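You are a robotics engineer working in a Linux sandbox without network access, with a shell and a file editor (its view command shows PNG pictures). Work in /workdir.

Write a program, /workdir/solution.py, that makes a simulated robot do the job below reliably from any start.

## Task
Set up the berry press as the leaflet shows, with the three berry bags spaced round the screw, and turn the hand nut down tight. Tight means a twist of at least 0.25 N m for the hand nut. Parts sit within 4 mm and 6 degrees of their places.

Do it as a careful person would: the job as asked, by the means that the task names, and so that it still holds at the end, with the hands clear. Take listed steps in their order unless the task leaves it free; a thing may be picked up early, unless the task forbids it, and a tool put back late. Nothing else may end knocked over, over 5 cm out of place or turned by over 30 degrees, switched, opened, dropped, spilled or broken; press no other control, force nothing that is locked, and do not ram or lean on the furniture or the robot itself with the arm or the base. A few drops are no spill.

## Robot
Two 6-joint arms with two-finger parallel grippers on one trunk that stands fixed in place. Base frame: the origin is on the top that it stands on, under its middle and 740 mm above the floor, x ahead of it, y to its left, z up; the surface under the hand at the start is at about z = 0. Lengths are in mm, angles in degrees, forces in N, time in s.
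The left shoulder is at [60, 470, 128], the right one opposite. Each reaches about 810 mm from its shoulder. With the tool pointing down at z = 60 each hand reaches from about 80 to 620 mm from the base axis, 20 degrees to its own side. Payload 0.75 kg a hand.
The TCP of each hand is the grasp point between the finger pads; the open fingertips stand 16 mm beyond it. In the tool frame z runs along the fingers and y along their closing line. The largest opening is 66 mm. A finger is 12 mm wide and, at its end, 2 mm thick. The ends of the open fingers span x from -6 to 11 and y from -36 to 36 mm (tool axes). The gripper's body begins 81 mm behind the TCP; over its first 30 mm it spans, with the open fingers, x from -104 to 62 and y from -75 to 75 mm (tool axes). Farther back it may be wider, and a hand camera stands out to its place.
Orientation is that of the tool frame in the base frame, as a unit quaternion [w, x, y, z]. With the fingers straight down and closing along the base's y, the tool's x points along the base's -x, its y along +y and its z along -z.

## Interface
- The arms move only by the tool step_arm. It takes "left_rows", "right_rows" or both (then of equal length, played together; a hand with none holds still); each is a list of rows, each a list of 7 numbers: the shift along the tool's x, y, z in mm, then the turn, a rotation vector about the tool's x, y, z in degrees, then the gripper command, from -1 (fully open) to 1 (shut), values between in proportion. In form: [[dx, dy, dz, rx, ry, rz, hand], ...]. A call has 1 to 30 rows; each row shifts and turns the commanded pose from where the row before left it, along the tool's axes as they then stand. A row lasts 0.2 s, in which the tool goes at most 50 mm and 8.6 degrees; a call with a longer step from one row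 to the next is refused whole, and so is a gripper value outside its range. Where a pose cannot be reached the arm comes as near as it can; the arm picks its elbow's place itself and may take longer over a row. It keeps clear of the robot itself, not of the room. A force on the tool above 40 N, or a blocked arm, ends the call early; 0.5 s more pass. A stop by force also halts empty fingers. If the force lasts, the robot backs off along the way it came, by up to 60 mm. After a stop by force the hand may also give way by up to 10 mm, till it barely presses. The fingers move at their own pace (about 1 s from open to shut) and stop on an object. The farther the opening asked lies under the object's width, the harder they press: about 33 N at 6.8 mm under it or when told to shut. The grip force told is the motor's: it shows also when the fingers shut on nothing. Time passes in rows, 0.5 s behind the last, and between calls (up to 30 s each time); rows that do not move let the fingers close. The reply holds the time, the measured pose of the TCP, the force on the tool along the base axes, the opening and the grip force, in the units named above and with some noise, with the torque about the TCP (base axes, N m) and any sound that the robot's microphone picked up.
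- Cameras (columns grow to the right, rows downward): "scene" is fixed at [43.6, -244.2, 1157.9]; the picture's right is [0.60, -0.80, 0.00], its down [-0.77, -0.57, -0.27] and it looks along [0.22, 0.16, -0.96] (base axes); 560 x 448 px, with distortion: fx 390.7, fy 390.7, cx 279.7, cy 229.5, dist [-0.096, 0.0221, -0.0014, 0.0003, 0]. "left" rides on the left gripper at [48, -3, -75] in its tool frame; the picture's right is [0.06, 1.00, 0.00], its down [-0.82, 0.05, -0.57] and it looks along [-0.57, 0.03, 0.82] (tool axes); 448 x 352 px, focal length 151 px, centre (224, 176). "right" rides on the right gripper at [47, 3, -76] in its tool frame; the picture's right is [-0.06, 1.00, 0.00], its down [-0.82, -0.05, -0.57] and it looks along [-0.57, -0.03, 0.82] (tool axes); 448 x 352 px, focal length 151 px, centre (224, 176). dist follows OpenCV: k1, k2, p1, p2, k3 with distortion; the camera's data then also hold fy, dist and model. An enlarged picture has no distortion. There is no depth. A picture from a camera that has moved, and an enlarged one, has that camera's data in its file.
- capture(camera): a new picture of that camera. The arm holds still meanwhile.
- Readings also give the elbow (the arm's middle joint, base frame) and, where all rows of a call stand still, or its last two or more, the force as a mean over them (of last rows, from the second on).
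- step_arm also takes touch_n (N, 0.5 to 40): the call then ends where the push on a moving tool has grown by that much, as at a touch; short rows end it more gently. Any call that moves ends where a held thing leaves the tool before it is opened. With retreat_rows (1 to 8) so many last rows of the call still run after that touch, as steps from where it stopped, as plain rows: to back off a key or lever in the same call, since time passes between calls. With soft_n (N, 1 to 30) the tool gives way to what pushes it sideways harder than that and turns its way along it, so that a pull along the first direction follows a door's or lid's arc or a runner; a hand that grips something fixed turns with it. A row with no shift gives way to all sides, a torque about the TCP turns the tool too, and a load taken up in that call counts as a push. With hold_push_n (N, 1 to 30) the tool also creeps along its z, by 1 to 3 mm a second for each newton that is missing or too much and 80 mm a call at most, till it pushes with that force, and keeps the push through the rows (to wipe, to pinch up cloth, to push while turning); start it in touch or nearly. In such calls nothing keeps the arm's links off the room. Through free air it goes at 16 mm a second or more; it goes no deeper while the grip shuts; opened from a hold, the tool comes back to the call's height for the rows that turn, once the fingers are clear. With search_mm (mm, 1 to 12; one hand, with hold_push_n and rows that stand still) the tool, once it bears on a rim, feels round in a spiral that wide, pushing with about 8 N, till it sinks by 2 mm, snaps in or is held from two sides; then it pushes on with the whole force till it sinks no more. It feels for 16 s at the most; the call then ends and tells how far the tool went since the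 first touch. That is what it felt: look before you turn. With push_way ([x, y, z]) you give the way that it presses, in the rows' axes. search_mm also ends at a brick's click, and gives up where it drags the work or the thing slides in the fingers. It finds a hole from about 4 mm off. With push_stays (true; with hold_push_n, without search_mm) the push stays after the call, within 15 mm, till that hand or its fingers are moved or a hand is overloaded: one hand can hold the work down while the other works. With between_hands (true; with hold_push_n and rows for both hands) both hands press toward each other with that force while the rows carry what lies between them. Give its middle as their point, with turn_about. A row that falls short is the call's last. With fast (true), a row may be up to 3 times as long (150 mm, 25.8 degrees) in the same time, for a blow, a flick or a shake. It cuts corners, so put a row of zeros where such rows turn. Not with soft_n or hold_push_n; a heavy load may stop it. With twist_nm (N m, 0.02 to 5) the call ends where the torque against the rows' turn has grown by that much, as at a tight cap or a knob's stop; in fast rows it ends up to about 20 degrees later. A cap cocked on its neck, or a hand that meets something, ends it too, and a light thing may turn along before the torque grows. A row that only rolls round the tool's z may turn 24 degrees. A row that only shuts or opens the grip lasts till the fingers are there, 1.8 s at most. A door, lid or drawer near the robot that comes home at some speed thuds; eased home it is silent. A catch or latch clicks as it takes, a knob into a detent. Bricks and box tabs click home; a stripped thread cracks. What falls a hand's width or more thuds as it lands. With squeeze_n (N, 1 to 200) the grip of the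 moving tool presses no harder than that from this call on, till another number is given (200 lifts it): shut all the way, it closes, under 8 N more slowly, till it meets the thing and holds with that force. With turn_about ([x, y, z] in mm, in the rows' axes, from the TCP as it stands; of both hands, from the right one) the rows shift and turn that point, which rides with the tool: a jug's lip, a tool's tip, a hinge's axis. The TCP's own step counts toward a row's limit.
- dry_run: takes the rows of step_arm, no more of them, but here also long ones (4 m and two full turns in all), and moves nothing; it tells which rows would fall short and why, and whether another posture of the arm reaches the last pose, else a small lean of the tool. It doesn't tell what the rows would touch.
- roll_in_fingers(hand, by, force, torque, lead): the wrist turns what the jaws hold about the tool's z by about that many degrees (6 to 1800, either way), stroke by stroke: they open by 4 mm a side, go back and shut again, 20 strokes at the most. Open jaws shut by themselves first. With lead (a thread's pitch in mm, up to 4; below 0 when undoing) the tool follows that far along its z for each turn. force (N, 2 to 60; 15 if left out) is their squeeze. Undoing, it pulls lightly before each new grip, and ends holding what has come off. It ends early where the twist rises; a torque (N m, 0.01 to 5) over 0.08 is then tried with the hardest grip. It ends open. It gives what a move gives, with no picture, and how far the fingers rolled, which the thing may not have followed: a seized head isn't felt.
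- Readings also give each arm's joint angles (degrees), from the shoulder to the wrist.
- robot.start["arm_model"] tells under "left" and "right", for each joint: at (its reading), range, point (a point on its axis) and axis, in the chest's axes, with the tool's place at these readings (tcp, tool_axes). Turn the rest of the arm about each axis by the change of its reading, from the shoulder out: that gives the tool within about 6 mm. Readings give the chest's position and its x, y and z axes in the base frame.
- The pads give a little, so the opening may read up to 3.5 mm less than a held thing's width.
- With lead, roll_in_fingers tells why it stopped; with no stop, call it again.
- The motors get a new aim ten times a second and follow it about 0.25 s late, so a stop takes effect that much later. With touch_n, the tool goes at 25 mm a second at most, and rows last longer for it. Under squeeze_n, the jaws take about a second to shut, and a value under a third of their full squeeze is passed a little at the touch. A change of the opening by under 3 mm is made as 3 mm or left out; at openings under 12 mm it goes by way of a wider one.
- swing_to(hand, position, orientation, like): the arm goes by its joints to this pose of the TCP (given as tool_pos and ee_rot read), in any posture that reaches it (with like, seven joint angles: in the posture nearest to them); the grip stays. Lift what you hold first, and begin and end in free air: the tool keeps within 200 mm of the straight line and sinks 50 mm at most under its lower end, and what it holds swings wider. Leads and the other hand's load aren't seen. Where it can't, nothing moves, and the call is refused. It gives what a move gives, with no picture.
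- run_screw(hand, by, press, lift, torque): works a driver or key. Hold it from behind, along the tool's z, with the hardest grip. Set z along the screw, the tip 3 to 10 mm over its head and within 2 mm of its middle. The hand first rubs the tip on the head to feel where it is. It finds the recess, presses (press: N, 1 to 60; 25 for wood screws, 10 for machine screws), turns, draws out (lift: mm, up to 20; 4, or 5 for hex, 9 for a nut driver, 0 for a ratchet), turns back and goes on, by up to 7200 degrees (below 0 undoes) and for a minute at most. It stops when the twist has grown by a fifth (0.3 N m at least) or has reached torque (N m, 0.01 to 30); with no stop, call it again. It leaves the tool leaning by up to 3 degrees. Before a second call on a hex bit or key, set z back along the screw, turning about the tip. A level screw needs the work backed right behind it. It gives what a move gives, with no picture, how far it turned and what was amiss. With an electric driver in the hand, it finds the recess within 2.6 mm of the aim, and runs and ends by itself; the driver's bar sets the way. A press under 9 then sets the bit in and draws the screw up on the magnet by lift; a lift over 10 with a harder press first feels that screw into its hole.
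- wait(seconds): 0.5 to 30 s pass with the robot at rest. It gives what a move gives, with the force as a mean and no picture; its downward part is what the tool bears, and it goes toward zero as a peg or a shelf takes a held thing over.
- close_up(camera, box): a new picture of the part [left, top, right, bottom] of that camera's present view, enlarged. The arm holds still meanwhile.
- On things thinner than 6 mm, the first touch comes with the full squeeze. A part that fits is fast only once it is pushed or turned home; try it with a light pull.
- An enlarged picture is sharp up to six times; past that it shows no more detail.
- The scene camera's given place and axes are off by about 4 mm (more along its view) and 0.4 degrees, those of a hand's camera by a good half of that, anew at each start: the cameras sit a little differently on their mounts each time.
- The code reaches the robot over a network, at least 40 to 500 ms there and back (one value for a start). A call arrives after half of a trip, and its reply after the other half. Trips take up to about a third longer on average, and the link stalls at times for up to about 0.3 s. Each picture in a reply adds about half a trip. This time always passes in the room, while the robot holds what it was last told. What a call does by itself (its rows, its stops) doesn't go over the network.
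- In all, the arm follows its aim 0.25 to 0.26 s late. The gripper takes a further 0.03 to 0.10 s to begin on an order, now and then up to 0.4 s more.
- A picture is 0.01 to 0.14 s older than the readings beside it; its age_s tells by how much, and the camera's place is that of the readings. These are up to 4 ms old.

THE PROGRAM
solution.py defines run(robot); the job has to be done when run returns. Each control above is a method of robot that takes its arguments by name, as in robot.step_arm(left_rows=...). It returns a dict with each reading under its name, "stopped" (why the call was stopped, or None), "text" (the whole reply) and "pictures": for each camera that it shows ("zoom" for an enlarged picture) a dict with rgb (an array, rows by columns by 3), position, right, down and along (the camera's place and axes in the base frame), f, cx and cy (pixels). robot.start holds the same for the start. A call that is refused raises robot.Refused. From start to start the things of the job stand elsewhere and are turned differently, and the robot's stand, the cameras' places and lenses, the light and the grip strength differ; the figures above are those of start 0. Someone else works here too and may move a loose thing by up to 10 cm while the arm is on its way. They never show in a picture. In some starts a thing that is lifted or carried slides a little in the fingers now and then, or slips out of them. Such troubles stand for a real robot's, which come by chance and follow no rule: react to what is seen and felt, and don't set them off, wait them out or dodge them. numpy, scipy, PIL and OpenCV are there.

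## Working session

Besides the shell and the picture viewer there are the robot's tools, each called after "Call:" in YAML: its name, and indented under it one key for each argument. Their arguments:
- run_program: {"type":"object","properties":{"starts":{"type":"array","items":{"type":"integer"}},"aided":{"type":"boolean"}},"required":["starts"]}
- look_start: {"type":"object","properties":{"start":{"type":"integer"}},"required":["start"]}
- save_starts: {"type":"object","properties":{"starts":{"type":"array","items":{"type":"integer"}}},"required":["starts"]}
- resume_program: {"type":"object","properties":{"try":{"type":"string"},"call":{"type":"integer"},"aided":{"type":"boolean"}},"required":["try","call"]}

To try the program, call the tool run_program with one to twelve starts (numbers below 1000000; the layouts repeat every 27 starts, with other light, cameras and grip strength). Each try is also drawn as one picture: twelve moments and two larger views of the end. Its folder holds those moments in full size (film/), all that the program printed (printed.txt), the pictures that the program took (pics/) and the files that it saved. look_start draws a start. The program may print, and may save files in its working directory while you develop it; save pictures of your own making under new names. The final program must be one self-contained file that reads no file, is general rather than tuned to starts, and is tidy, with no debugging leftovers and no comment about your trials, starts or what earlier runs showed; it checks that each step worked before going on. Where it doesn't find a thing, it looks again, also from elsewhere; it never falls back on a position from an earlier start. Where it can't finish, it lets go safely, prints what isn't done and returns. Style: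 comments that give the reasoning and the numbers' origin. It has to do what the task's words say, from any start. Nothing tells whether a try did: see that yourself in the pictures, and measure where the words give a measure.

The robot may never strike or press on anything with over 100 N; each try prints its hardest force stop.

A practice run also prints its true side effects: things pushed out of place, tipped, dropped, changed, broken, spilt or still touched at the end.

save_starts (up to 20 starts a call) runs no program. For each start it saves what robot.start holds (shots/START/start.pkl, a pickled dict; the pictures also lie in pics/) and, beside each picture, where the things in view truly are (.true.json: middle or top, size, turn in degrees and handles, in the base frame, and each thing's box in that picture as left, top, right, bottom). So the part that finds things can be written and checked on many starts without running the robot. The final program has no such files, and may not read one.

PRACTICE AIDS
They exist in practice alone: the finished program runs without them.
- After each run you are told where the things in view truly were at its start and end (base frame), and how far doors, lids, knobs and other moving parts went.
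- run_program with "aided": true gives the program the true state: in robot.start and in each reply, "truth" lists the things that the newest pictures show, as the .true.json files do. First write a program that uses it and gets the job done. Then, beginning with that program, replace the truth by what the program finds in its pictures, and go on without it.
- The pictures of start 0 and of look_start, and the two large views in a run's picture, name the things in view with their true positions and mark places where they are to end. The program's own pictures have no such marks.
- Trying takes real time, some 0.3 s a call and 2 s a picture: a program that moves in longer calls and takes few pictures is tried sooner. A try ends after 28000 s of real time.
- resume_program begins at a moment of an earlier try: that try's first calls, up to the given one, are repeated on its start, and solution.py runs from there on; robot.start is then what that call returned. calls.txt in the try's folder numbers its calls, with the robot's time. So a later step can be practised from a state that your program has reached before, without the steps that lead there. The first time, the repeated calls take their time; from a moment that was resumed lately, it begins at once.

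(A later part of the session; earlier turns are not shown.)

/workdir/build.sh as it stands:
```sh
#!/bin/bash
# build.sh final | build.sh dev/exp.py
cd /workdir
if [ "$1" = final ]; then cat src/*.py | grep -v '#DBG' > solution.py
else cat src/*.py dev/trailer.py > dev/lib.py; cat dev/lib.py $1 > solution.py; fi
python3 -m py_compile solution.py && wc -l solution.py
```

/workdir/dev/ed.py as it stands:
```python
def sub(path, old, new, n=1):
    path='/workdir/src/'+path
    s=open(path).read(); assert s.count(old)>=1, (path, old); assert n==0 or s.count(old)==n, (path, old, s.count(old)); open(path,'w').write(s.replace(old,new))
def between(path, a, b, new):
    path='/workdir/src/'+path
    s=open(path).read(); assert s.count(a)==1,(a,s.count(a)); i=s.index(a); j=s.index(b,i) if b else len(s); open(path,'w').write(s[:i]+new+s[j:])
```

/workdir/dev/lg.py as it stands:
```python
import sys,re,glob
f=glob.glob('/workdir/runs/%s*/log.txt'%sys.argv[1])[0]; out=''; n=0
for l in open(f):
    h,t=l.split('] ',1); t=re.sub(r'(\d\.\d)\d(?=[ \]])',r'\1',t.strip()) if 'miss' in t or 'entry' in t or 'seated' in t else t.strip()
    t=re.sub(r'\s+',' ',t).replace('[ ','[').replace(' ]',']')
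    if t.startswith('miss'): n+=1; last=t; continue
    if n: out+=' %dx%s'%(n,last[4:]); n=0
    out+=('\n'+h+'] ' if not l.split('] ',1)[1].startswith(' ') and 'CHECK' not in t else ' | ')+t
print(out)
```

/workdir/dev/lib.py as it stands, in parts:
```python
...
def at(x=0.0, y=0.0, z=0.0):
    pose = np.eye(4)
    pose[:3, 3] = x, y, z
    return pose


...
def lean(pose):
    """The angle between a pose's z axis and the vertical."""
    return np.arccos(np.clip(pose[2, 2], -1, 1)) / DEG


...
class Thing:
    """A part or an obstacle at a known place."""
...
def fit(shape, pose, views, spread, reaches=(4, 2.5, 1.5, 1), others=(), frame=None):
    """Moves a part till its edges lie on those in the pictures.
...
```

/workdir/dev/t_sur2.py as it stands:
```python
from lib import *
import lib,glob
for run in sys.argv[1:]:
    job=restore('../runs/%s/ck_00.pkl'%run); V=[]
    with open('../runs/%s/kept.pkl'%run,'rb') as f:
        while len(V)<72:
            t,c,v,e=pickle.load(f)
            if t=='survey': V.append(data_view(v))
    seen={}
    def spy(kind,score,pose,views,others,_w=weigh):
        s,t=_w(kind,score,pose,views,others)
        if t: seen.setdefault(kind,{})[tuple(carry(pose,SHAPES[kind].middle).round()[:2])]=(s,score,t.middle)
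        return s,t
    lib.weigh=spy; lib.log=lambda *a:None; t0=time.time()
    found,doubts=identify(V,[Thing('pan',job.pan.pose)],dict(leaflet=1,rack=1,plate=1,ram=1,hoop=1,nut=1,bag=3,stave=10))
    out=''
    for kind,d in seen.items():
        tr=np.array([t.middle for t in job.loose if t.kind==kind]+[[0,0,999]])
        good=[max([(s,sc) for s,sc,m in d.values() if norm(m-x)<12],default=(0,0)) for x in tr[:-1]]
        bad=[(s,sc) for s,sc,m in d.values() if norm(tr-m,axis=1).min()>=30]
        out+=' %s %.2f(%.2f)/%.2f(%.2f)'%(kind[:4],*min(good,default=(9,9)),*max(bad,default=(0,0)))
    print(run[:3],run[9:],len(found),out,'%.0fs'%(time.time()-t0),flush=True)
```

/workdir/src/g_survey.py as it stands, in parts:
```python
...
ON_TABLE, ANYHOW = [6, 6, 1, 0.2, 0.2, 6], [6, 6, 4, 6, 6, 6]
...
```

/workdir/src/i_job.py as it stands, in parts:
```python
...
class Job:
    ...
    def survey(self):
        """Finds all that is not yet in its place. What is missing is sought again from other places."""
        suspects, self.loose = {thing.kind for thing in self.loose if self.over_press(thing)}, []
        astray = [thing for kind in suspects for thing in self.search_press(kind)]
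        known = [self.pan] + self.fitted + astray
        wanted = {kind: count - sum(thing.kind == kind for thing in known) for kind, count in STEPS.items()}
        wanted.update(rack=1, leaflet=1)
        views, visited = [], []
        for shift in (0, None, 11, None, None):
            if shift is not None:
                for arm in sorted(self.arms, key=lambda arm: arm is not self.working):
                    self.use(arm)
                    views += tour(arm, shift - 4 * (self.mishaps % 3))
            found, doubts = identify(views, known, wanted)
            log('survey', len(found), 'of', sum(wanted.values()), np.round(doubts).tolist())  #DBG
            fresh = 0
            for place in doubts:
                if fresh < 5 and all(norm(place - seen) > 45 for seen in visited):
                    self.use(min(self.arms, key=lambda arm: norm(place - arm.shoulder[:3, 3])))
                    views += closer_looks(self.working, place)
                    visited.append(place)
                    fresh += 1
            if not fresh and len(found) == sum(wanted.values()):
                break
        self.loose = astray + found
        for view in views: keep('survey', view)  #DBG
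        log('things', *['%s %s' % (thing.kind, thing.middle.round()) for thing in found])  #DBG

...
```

```bash
cd /workdir; python3 - <<'EOF'
import sys; sys.path.insert(0,'/workdir/dev')
from ed import *
between('g_survey.py',"    pose, share, _ = fit(shape, pose, near[:5], ON_TABLE","def identify",'''    pose = fit(shape, pose, near[:5], ON_TABLE if lean(pose) < 5 else ANYHOW, (4, 3, 2, 1.5), solids, at(*middle))[0]
    # Far from the pan the calibration leaves a millimetre or two, so each picture may shift it that much.
    shares, counts = np.array([fit(shape, pose, [view], [0.5] * 3 + [0.1] * 3, (2, 1.5), solids)[1:] for view in near[:5]] + [(0, 1)]).T
    share = (shares * (counts + 5)).sum() / (counts.sum() + 4)
    # The lumpy bags and the leaflet are told by their colour: they score over 1.1, all else under 0.9.
    return {'bag': 0.6 * score, 'leaflet': 0.65 * score}.get(kind, share), Thing(kind, pose)


''')
EOF
./build.sh dev/x_none.py; cd dev; (python3 t_sur2.py 039_start1 039_start3 039_start4 039_start7 040_start11 040_start12 > /tmp/p1.txt 2>&1 & python3 t_sur2.py 040_start13 040_start18 040_start2 040_start8 044_start8 > /tmp/p2.txt 2>&1; wait); cat /tmp/p1.txt /tmp/p2.txt | sed 's/([^)]*)//g'
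```

```text
1887 solution.py
039 1 19  leaf 0.80/0.56 rack 0.98/0.72 plat 0.96/0.35 ram 0.96/0.34 hoop 0.80/0.25 nut 0.82/0.44 bag 0.87/0.15 stav 0.74/0.42 15s
039 3 19  leaf 0.82/0.54 rack 0.99/0.75 plat 0.96/0.39 ram 0.94/0.31 hoop 9.00/0.82 nut 0.87/0.00 bag 1.02/0.15 stav 0.88/0.47 16s
039 4 19  leaf 0.72/0.53 rack 0.97/0.74 plat 0.96/0.36 ram 0.94/0.33 hoop 0.81/0.00 nut 0.84/0.28 bag 1.02/0.16 stav 0.85/0.37 15s
039 7 19  leaf 0.75/0.54 rack 0.98/0.71 plat 0.94/0.40 ram 0.95/0.33 hoop 0.82/0.00 nut 0.83/0.29 bag 0.99/0.25 stav 0.80/0.54 33s
040 11 19  leaf 0.77/0.55 rack 0.97/0.70 plat 0.95/0.39 ram 0.95/0.28 hoop 0.91/0.00 nut 0.88/0.22 bag 1.03/0.26 stav 0.71/0.46 34s
040 12 19  leaf 0.84/0.52 rack 0.98/0.73 plat 0.91/0.29 ram 0.94/0.38 hoop 0.84/0.00 nut 0.88/0.31 bag 1.03/0.38 stav 0.84/0.51 33s
040 13 19  leaf 0.78/0.58 rack 0.98/0.75 plat 0.95/0.33 ram 0.94/0.35 hoop 0.81/0.22 nut 0.87/0.39 bag 0.98/0.15 stav 0.70/0.44 32s
040 18 19  leaf 0.77/0.51 rack 0.97/0.75 plat 0.93/0.34 ram 0.90/0.36 hoop 0.81/0.20 nut 0.83/0.00 bag 0.91/0.17 stav 0.86/0.46 15s
040 2 19  leaf 0.82/0.48 rack 0.97/0.69 plat 0.94/0.00 ram 0.95/0.31 hoop 0.80/0.24 nut 0.85/0.24 bag 1.02/0.14 stav 0.80/0.43 37s
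040 8 19  leaf 0.89/0.00 rack 0.94/0.75 plat 0.83/0.30 ram 0.88/0.31 hoop 0.79/0.00 nut 0.79/0.36 bag 1.02/0.39 stav 0.78/0.45 33s
044 8 19  leaf 0.90/0.50 rack 0.94/0.71 plat 0.84/0.27 ram 0.88/0.28 hoop 0.77/0.00 nut 0.76/0.30 bag 1.02/0.20 stav 0.79/0.38 32s
```

```bash
cd /workdir; python3 - <<'EOF'
import sys; sys.path.insert(0,'/workdir/dev')
from ed import *
sub('i_job.py',"        views, visited = [], []\n","        views, visited, best = [], [], []\n")
sub('i_job.py',"            fresh = 0\n","            best, fresh = max(found, best, key=len), 0\n")
sub('i_job.py',"if not fresh and len(found) == sum","if not fresh and len(best) == sum")
sub('i_job.py',"self.loose = astray + found\n","self.loose = astray + best\n")
sub('i_job.py',"for thing in found])  #DBG","for thing in self.loose])  #DBG")
EOF
./build.sh dev/x_none.py
```

```text
1887 solution.py
```

Call:
run_program:
  starts: [13,0,5,10]
  aided: true

```text
start 13: the program ran to its end; ended at 2593 s after 1489 calls; force stops 0; side effects: none; picture: runs/047_start13/film.png
truly, at the start (base frame, mm): press pan middle [330.0, 100.0, 85.0], turned -90.0 degrees; drain plate middle [488.0, -215.0, 10.0], turned -8.0 degrees; berry bag middle [148.0, 151.0, 25.0], turned -121.0 degrees; berry bag middle [94.0, 226.0, 25.0], turned 89.0 degrees; berry bag middle [236.0, 416.0, 25.0], turned 16.0 degrees; stave middle [419.0, 545.0, 54.0], turned -111.0 degrees; stave middle [482.0, 417.0, 54.0], turned -14.0 degrees; stave middle [475.0, 498.0, 54.0], turned 138.0 degrees; stave middle [285.0, 263.0, 54.0], turned -16.0 degrees; stave middle [379.0, 234.0, 54.0], turned 83.0 degrees; stave middle [247.0, 500.0, 54.0], turned -177.0 degrees; stave middle [304.0, 480.0, 54.0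], turned 97.0 degrees; stave middle [492.0, 174.0, 54.0], turned -165.0 degrees; stave middle [247.0, 318.0, 54.0], turned 84.0 degrees; stave middle [41.0, 313.0, 7.0], turned 127.0 degrees; hoop middle [191.0, -238.0, 8.0], turned 39.0 degrees
truly, at the end (base frame, mm): press pan middle [330.0, 100.0, 85.0], turned -90.0 degrees; drain plate middle [340.0, 101.0, 56.0], turned 62.0 degrees; berry bag middle [357.0, 68.0, 74.0], turned -121.0 degrees; berry bag middle [304.0, 100.0, 74.0], turned -123.0 degrees; stave middle [319.0, 164.0, 84.0], turned 108.0 degrees; stave middle [286.0, 60.0, 84.0], turned 36.0 degrees; stave middle [286.0, 139.0, 84.0], turned -36.0 degrees; stave middle [407.0, 100.0, 84.0], turned 0.0 degrees; stave middle [394.0, 60.0, 84.0], turned -36.0 degrees; stave middle [319.0, 36.0, 84.0], turned -108.0 degrees; stave middle [360.0, 36.0, 84.0], turned 110.0 degrees; stave middle [395.0, 139.0, 84.0], turned -144.0 degrees; stave middle [273.0, 100.0, 84.0], turned 0.0 degrees; stave middle [361.0, 164.0, 84.0], turned -108.0 degrees; hoop middle [340.0, 100.0, 128.0], turned 90.0 degrees; ram middle [340.0, 101.0, 127.0], turned 135.0 degrees
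Mishap: the left arm was stopped: stopped in row 6 (left hand): the held thing left the tool; the commanded pose is now the measured one.
Mishap: the left arm was stopped: stopped in row 6 (left hand): the held thing left the tool; the commanded pose is now the measured one.
Mishap: the left arm was stopped: stopped in row 5 (left hand): the held thing left the tool; the commanded pose is now the measured one.
Mishap: no stave is found that an arm can bring to its place.
Mishap: the hoop stays 5 mm above its place.
Mishap: the fingers shut to 31 mm on the nut.
Mishap: the fingers shut to 32 mm on the nut.
Mishap: the fingers shut to 32 mm on the nut.
Mishap: the fingers shut to 32 mm on the nut.
Not done: tightening the nut. Reason: too much has gone wrong.

start 0: the program ran to its end; ended at 1870 s after 1436 calls; force stops 1, the hardest at 40 N; side effects: none; picture: runs/047_start0/film.png
truly, at the start (base frame, mm): press pan middle [287.0, -86.0, 85.0], turned -99.0 degrees; drain plate middle [570.0, -397.0, 10.0], turned -9.0 degrees; berry bag middle [474.0, 40.0, 25.0], turned -90.0 degrees; berry bag middle [470.0, 147.0, 25.0], turned -45.0 degrees; stave middle [147.0, 97.0, 54.0], turned -104.0 degrees; stave middle [227.0, 231.0, 54.0], turned -57.0 degrees; stave middle [282.0, 250.0, 54.0], turned 133.0 degrees; stave middle [485.0, 225.0, 54.0], turned 1.0 degrees; stave middle [107.0, 233.0, 54.0], turned -170.0 degrees; stave middle [231.0, 82.0, 54.0], turned -79.0 degrees; stave middle [297.0, 379.0, 54.0], turned -156.0 degrees; stave middle [252.0, 128.0, 54.0], turned 26.0 degrees; stave middle [68.0, 298.0, 54.0], turned 167.0 degrees; stave middle [204.0, 128.0, 54.0], turned 111.0 degrees; hoop middle [258.0, -500.0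, 8.0], turned -147.0 degrees; ram middle [407.0, -296.0, 28.0], turned -94.0 degrees
truly, at the end (base frame, mm): press pan middle [287.0, -86.0, 85.0], turned -99.0 degrees; drain plate middle [296.0, -87.0, 56.0], turned 116.0 degrees; berry bag middle [451.0, 90.0, 21.0], turned -179.0 degrees; berry bag middle [308.0, -120.0, 74.0], turned 23.0 degrees; berry bag middle [320.0, -59.0, 74.0], turned 37.0 degrees; stave middle [147.0, 97.0, 54.0], turned -104.0 degrees; stave middle [227.0, 231.0, 54.0], turned -57.0 degrees; stave middle [282.0, 250.0, 54.0], turned 133.0 degrees; stave middle [485.0, 225.0, 54.0], turned 1.0 degrees; stave middle [107.0, 233.0, 54.0], turned -170.0 degrees; stave middle [231.0, 82.0, 54.0], turned -79.0 degrees; stave middle [297.0, 379.0, 54.0], turned -156.0 degrees; stave middle [252.0, 128.0, 54.0], turned 26.0 degrees; stave middle [68.0, 298.0, 54.0], turned 167.0 degrees; stave middle [204.0, 128.0, 54.0], turned 111.0 degrees; hoop middle [258.0, -500.0, 8.0], turned -147.0 degrees
Mishap: the right arm was stopped: stopped in row 9 (right hand): the held thing left the tool; the commanded pose is now the measured one.
Mishap: the fingers shut to 52 mm on the bag.
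Mishap: the fingers shut to 50 mm on the bag.
Mishap: the fingers shut to 55 mm on the bag.
Mishap: the fingers shut to 52 mm on the bag.
Mishap: the fingers shut to 52 mm on the bag.
Mishap: the left hand does not get down to its grip.
Mishap: the fingers shut to 55 mm on the bag.
Mishap: the fingers shut to 54 mm on the bag.
Mishap: the fingers shut to 50 mm on the bag.
Mishap: the fingers shut to 46 mm on the bag.
Not done: bag, stave, hoop, ram, nut, tightening the nut. Reason: too much has gone wrong.

start 5: the program ran to its end; ended at 1599 s after 778 calls; force stops 0; side effects: none; picture: runs/047_start5/film.png
truly, at the start (base frame, mm): press pan middle [335.0, 16.0, 85.0], turned -91.0 degrees; drain plate middle [591.0, -391.0, 10.0], turned 164.0 degrees; berry bag middle [130.0, -7.0, 25.0], turned -153.0 degrees; berry bag middle [132.0, 141.0, 25.0], turned -90.0 degrees; berry bag middle [208.0, 225.0, 25.0], turned 83.0 degrees; stave middle [255.0, 318.0, 54.0], turned 160.0 degrees; stave middle [438.0, 448.0, 54.0], turned 77.0 degrees; stave middle [482.0, 351.0, 54.0], turned -70.0 degrees; stave middle [497.0, 207.0, 54.0], turned -160.0 degrees; stave middle [316.0, 427.0, 54.0], turned -20.0 degrees; stave middle [335.0, 483.0, 54.0], turned 0.0 degrees; stave middle [514.0, 299.0, 54.0], turned 127.0 degrees; stave middle [72.0, 253.0, 54.0], turned 159.0 degrees; stave middle [19.0, 153.0, 54.0], turned -39.0 degrees; stave middle [232.0, 167.0, 54.0], turned -97.0 degrees; hoop middle [300.0, -311.0, 8.0], turned -68.0 degrees
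truly, at the end (base frame, mm): press pan middle [336.0, 14.0, 85.0], turned -90.0 degrees; drain plate middle [345.0, 14.0, 56.0], turned 163.0 degrees; berry bag middle [365.0, 46.0, 74.0], turned -137.0 degrees; berry bag middle [310.0, 13.0, 74.0], turned -150.0 degrees; berry bag middle [365.0, -17.0, 74.0], turned 69.0 degrees; stave middle [400.0, -26.0, 84.0], turned -36.0 degrees; stave middle [366.0, -50.0, 84.0], turned -72.0 degrees; stave middle [413.0, 13.0, 84.0], turned -180.0 degrees; stave middle [325.0, -50.0, 84.0], turned -108.0 degrees; stave middle [292.0, 53.0, 84.0], turned -36.0 degrees; stave middle [325.0, 77.0, 84.0], turned -72.0 degrees; stave middle [292.0, -26.0, 84.0], turned 36.0 degrees; stave middle [279.0, 13.0, 84.0], turned -180.0 degrees; stave middle [366.0, 77.0, 84.0], turned 72.0 degrees; stave middle [400.0, 53.0, 84.0], turned -144.0 degrees; hoop middle [346.0, 14.0, 128.0], turned -89.0 degrees
Mishap: the bag is off its place and will be set anew.
Mishap: the fingers shut to 0 mm on the nut.
Mishap: the fingers shut to 42 mm on the nut.
Mishap: the fingers shut to 41 mm on the nut.
Mishap: the fingers shut to 34 mm on the nut.
Mishap: the nut is not seen where it should be.
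Mishap: the fingers shut to 34 mm on the nut.
Mishap: the nut is not seen where it should be.
Mishap: the fingers shut to 34 mm on the nut.
Mishap: the nut is not seen where it should be.
Mishap: the nut is not seen where it should be.
Not done: tightening the nut. Reason: too much has gone wrong.

start 10: the program ran to its end; ended at 1458 s after 911 calls; force stops 0; side effects: none; picture: runs/047_start10/film.png
truly, at the start (base frame, mm): press pan middle [330.0, -100.0, 85.0], turned -90.0 degrees; drain plate middle [626.0, -347.0, 10.0], turned 45.0 degrees; berry bag middle [159.0, -90.0, 25.0], turned 133.0 degrees; berry bag middle [224.0, 65.0, 25.0], turned -63.0 degrees; berry bag middle [148.0, 103.0, 25.0], turned -53.0 degrees; stave middle [238.0, 204.0, 54.0], turned 13.0 degrees; stave middle [292.0, 156.0, 54.0], turned 3.0 degrees; stave middle [485.0, -104.0, 54.0], turned -123.0 degrees; stave middle [471.0, 72.0, 54.0], turned 11.0 degrees; stave middle [275.0, 319.0, 54.0], turned -77.0 degrees; stave middle [471.0, 231.0, 54.0], turned 109.0 degrees; stave middle [377.0, 358.0, 54.0], turned -17.0 degrees; stave middle [178.0, 237.0, 54.0], turned -16.0 degrees; stave middle [142.0, -7.0, 54.0], turned -163.0 degrees; stave middle [117.0, 293.0, 54.0], turned -179.0 degrees; hoop middle [243.0, -449.0, 8.0], turned -86.0 degrees
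truly, at the end (base frame, mm): press pan middle [330.0, -100.0, 85.0], turned -90.0 degrees; drain plate middle [341.0, -100.0, 56.0], turned 151.0 degrees; berry bag middle [359.0, -69.0, 74.0], turned -62.0 degrees; stave middle [320.0, -36.0, 84.0], turned -72.0 degrees; stave middle [361.0, -164.0, 84.0], turned -72.0 degrees; stave middle [273.0, -100.0, 84.0], turned 0.0 degrees; stave middle [407.0, -100.0, 84.0], turned 0.0 degrees; stave middle [395.0, -140.0, 84.0], turned 144.0 degrees; stave middle [286.0, -139.0, 84.0], turned -144.0 degrees; stave middle [395.0, -61.0, 84.0], turned 36.0 degrees; stave middle [320.0, -164.0, 84.0], turned -108.0 degrees; stave middle [361.0, -37.0, 84.0], turned -108.0 degrees; stave middle [287.0, -61.0, 84.0], turned -36.0 degrees; hoop middle [341.0, -99.0, 128.0], turned 86.0 degrees; ram middle [341.0, -100.0, 127.0], turned -48.0 degrees; hand nut middle [340.0, -100.0, 167.0], turned -6.0 degrees
Mishap: the hoop is not seen where it should be.
```

```bash
cd /workdir; python3 dev/lg.py 047_start5 | grep -A12 "MOVE nut" | cut -c1-1700 | sed 's/\(\.[0-9]\)[0-9]/\1/g'; echo; python3 dev/lg.py 047_start13 | grep -A5 "MOVE nut" | cut -c1-1300| sed 's/\(\.[0-9]\)[0-9]/\1/g'
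```

```text
[534 1010 996] MOVE nut [124. -109. 11.] left ([0, 0, 17], 0, 21) 0 4.2 False | found 0.8 [-0.5 -0.7 1.0 0.0 0.1 0.1] 1x [0.1 -0.1 -1.0] | gap 57.4 33.0 [0.9 -1.3 -0.9] | in hand 0.9 [-0.8 0. -0.2 -0.0 -0.4 -0.1] | in hand 0.9 [-0.0 -0.0 0.0 0.0 0.0 -0.0] | pan 0.0 0 [0. -0. 0.] 3x [0.3 -0. 7.2] | entry [0.1 -0.3 -1.9] | tug [0.0 -0.1 0.1] [-8.4, 10.5, -8.5] None | seated [-0.8 -0.2 0.3] | found 0.8 [-0.2 -0.0 -0.1 -0.0 0.0 0.2] | CHECKPOINT 17 557 | found 0.9 [-0.3 -0.2 -0.2 0.0 0.1 0.5] 1x [-0.4 -0.5 -2.4] | gap 57.4 33.0 [-0.4 0.3 -2.4] | found 0.9 [-0.4 0.1 0.0 0.0 -0.0 -0.4] | gap 57.4 33.0 [-0.8 0.0 -0.6] | stop the left arm was stopped: stopped in row 6 (left hand): the torque grew by the amount asked; the commanded pose is now the measured one | wrench 0.0 57.4 | wrench 0.0 57.4 | wrench -0.0 57.4 | wrench -0.0 57.4 | wrench 0.0 57.4 | wrench -0.0 57.4 | wrench -0.0 57.4 | wrench -0.0 57.4 | wrench 0.0 57.4 | wrench -0.0 57.4 | found 0.8 [-0.4 -0.0 -0.1 0.0 0.0 -0.5] | gap 57.4 32.7 [-0.2 -0.0 11.2] | found 0.8 [-0.2 -0.0 0.0 0.1 0.0 -0.2] | gap 57.4 32.7 [-0.4 -0.9 7.1] | found 0.9 [-0.4 -0.0 0.4 0.0 -0.0 0.9] | gap 57.4 33.2 [-1.0 0.3 12.6] | found 0.8 [-0.4 -0.2 0.1 -0.0 -0.0 0.8] | gap 57.4 32.2 [-0.5 0.1 13.4] | found 0.9 [-0.1 -0.0 0.0 0.0 -0.0 0.5] | gap 57.4 32.9 [-0.7 0.4 11.8] | found 0.9 [-0.3 -0.2 -0.2 0.0 0.0 0.6] | gap 57.4 32.7 [-0.6 0. 12.9] | found 0.9 [-0.3 -0.0 0.2 0.0 -0. 0.4] | gap 57.4 32.3 [-0.7 0.3 12.1] | found 0.8 [-0.3 0.0 -0.1 -0.0 0.0 0.1] | gap 57.4 33.2 [-1.3 0.1 12.1] | found 0.8 [-0.2 -0.1 0.2 0.
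[704 1440 1929] MISHAP the fingers shut to 0 mm on the nut | found 0.5 [-0.2 -0.3 -0.5 -0.1 0.0 0.4] 1x [-1.0 -0.9 -0.7] | gap 41.9 32.3 [-3.5 2.4 -1.5]
[713 1459 1951] MISHAP the fingers shut to 42 mm on the nut | found 0.5 [0.2 -2.1 -0.2 -0.0 -0.0 -0.3] 1x [-0.2 0.1 -1.9] | gap 41.2 33.0 [-1.4 1.0 -2.3]
[722 1478 1972] MISHAP the fingers shut to 41 mm on the nut | found 0.5 [0.0 -2.2 0.5 -0.0 0.0 -0.3] 1x [-0.0 -1.2 -1.6] | gap 33.8 33.1 [1.3 -1.8 -0.0]
[731 1497 1994] MISHAP the fingers shut to 34 mm on the nut | found 0.4 [0.1 -2.3 -0.0 0.0 0.0 -2.0]
[737 1511 2009] MISHAP the nut is not seen where it should be | found 0.5 [0.4 -2.3 -0.3 -0.0 -0.0 -1.6] 1x [-0.5 -0.6 -0.9] | gap 33.8 33.3 [1.2 -2.1 0.4]
[746 1530 2026] MISHAP the fingers shut to 34 mm on the nut | found 0.4 [0.1 -2.4 0.1 -0.0 -0. -2.0]
[752 1543 2040] MISHAP the nut is not seen where it should be | found 0.5 [0.3 -2.3 0.0 0.0 -0.0 1.0] 1x [-0.4 -1.2 0.4] | gap 33.8 32.7 [1.2 -2.0 0.0]
[761 1562 2056] MISHAP the fingers shut to 34 mm on the nut | found 0.4 [0.2 -2.2 0.1 0.0 0.0 1.3]
[767 1575 2070] MISHAP the nut is not seen where it should be | found 0.4 [0.2 -2.5 -0.1 -0.0 -0.0 -1.5]
[773 1589 2080] MISHAP the nut is not seen where it should be
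[777 1598 2086] GAVE UP too much has gone wrong
[778 1598 2087] END False 11

[1298 2197 2499] MOVE nut [125. 19. 12.] left ([0, 0, 17], 0, 0) 0 1.8 False | found 0.8 [-0.8 -0.2 0.0 -0.1 -0.1 -0.1] 1x [-0.2 0.0 -0.6] | gap 57.6 23.8 [-0.1 0.2 -1.0] | in hand 0.8 [-0.2 -0.6 0.5 -0.2 -0.2 0.0] | in hand 0.8 [0.0 -0.0 -0.0 -0.1 -0.3 0.0] | pan 0.0 0 [0. 0. 0.] 1x [-0. 0.2 5.8] | entry [-0.3 -0.3 -2.8] | tug [0. -0.2 0.0] [-5.4, 7.6, -14.5] None | seated [-0.2 0.7 -0.4] | found 0.8 [-0.5 -0.2 0.0 0.0 0.0 0.2] | CHECKPOINT 17 1319 | found 0.8 [-0.7 -0.2 0.4 0.0 -0.0 0.3] 1x [-1.2 -0.4 -0.0] | gap 57.6 23.9 [-1.4 0.0 0.0] | found 0.8 [-0.5 -0.2 -0.2 0.1 0.1 0.3] | gap 57.6 24.2 [0.1 0.2 1.4] | found 0.8 [-0.5 -0.3 0.2 0.1 0.2 0.7] | gap 57.6 23.8 [-1.4 -0.0 0.9] | found 0.8 [-0.7 -0.3 -0.2 0.0 0.3 0.3] | gap 57.6 23.6 [0.5 -0.1 1.8] | found 0.8 [-0.6 -0.2 -0.0 0.0 0.2 0.7] | gap 57.6 24.0 [1.2 0.0 2.2] | found 0.8 [-0.8 -0.4 0.1 -0.0 0.2 0.3] | gap 57.6 24.0 [1.1 0. 1.1] | found 0.8 [-0.7 -0.3 0.0 0.0 0.2 0.6] | gap 57.6 24.8 [1.5 0.1 1.6] | found 0.8 [-0.8 -0.1 -0.0 0.0 0.3 0.9] | gap 57.6 23.8 [-0.8 0.2 2.0] | found 0.8 [-0.9 0.0 -0.1 0.0 0.3 0.1] | gap 57.6 23.2 [0.1 0.2 1.7] | found 0.8 [-0.7 -0.3 0.1 -0.0 0.1 -0.3] | gap 57.6 24.2 [0.3 
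[1457 2533 3188] MISHAP the fingers shut to 31 mm on the nut | found 0.6 [-0.8 -0.3 0.1 -0.1 -0.0 -0.3] 1x [0.7 -0.7 0.1] | gap 31.7 24.1 [-0.1 0.7 0.0]
[1466 2550 3205] MISHAP the fingers shut to 32 mm on the nut | found 0.6 [-0.9 -0.3 0.0 -0.0 0.0 -0.2] 1x [0.9 -0.4 -0.3] | gap 31.7 24.3 [-0.0 0.9 -1.9]
[1475 2567 3221] MISHAP the fingers shut to 32 mm on the nut | found 0.6 [-0.5 -0.4 -0.3 -0.0 -0.0 -0.4] 1x [-0.1 0.4 0.8] | gap 31.7 23.6 [-0.0 0.7 0.5]
[1484 2584 3238] MISHAP the fingers shut to 32 mm on the nut
[1488 2592 3247] GAVE UP too much has gone wrong
```

```bash
cd /workdir; for s in 5 13; do python3 dev/lg.py 047_start$s | grep "MOVE nut" | sed 's/\(\.[0-9]\)[0-9]/\1/g; s/ | wrench [-0-9.]* [0-9.]*/ w/g; s/the left arm was stopped: stopped in//g; s/(left hand): the torque grew by the amount asked; the commanded pose is now the measured one//g; s/found \([0-9.]*\) \[[^]]* \([^ ]*\)\]/f\1,\2/g' | cut -c500-4000; echo; done; grep "wrench" runs/047_start13/log.txt | tr -s ' \n' ' ' | cut -c1-900
```

```text
 | stop  row 6  w w w w w w w w w w | f0.8,-0.5 | gap 57.4 32.7 [-0.2 -0.0 11.2] | f0.8,-0.2 | gap 57.4 32.7 [-0.4 -0.9 7.1] | f0.9,0.9 | gap 57.4 33.2 [-1.0 0.3 12.6] | f0.8,0.8 | gap 57.4 32.2 [-0.5 0.1 13.4] | f0.9,0.5 | gap 57.4 32.9 [-0.7 0.4 11.8] | f0.9,0.6 | gap 57.4 32.7 [-0.6 0. 12.9] | f0.9,0.4 | gap 57.4 32.3 [-0.7 0.3 12.1] | f0.8,0.1 | gap 57.4 33.2 [-1.3 0.1 12.1] | f0.8,0.4 | gap 57.4 32.7 [-1.2 0.2 13.1] | f0.9,0.4 | gap 57.4 32.6 [-1.1 0.3 12.9] | f0.9,0.5 | gap 57.4 33.6 [-0.7 0.2 13.0] | f0.9,0.0 | gap 57.4 32.4 [-0.4 0.2 12.0] | f0.9,-0.0 | gap 57.4 33.1 [-0.5 0.2 13.4] | f0.9,-0.2 | gap 57.4 32.7 [0.5 0.1 13.1] | f0.9,-1.4 | gap 57.4 32.4 [-1.0 0.2 12.1] | f0.9,-0.3 | gap 57.4 32.7 [-0.9 0.1 12.2] | f0.9,-0.1 | gap 57.4 32.5 [-0. 0.2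 12.7] | f0.9,-0.4 | gap 57.4 32.7 [0.3 -0.0 12.7] | f0.9,-0.7 | gap 57.4 33.1 [-0.9 0.2 13.4] | f0.9,-0.7 | gap 57.4 32.9 [-0.7 0.0 12.9] | f0.8,-0.6 | gap 57.4 33.3 [-0.6 0.1 12.9] | f0.9,-0.4 | gap 57.4 32.5 [-0.8 -0.0 12.5] | f0.9,-0.3 | gap 57.4 33.2 [-0.4 0.1 12.1] | f0.8,-0.1 | gap 57.4 32.7 [-0.6 0.0 12.0] | stop  row 17 (left hand): the held thing left the tool; the commanded pose is now the measured one w | f0.5,-0.7 | gap 0.0 23.5 [-0.7 0.3 14.2]

f0.8,0.7 | gap 57.6 23.8 [-1.4 -0.0 0.9] | f0.8,0.3 | gap 57.6 23.6 [0.5 -0.1 1.8] | f0.8,0.7 | gap 57.6 24.0 [1.2 0.0 2.2] | f0.8,0.3 | gap 57.6 24.0 [1.1 0. 1.1] | f0.8,0.6 | gap 57.6 24.8 [1.5 0.1 1.6] | f0.8,0.9 | gap 57.6 23.8 [-0.8 0.2 2.0] | f0.8,0.1 | gap 57.6 23.2 [0.1 0.2 1.7] | f0.8,-0.3 | gap 57.6 24.2 [0.3 0.0 1.1] | f0.8,-0.7 | gap 57.6 23.8 [0.1 0.1 3.0] | f0.8,0.3 | gap 57.6 23.9 [0.5 0.2 1.4] | f0.8,0.5 | gap 57.6 24.4 [-0.3 0.1 1.9] | f0.8,0.6 | gap 57.6 24.1 [-0.7 0.1 2.3] | f0.8,1.1 | gap 57.6 23.8 [-0.9 0.3 0.3] | f0.8,1.1 | gap 57.6 23.7 [-1.3 0.2 3.2] | f0.8,0.6 | gap 57.6 23.8 [-0.8 0.0 2.2] | f0.8,0.4 | gap 57.6 24.1 [-0.2 0.1 1.3] | f0.8,0.3 | gap 57.6 24.2 [-0.8 0.2 -0.2] | f0.8,-0.7 | gap 57.6 23.7 [-1.3 0.2 0.9] | f0.8,-0.6 | gap 57.6 23.6 [0.7 0.1 1.9] | f0.8,-0.1 | gap 57.6 23.6 [0.1 0.0 1.5] | f0.8,-0.4 | gap 57.6 24.3 [-0.0 0.1 0.9] | f0.9,-0.3 | gap 57.6 23.8 [0.0 0.0 3.9] | stop  row 6  w | f0.8,-0.2 | gap 57.6 23.5 [-0.0 0.1 3.7] | stop  row 4  w | f0.8,-0.4 | gap 57.6 23.2 [0.7 -0.1 5.8] | stop  row 9 (left hand): the held thing left the tool; the commanded pose is now the measured one w | f0.7,2.4 | gap 31.4 24.2 [0.1 -0.3 5.1]

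[1441 2513 3144] wrench -0.16 57.6 [1447 2520 3160] wrench -0.21 57.6 [1453 2528 3181] wrench -0.12 31.0 
```

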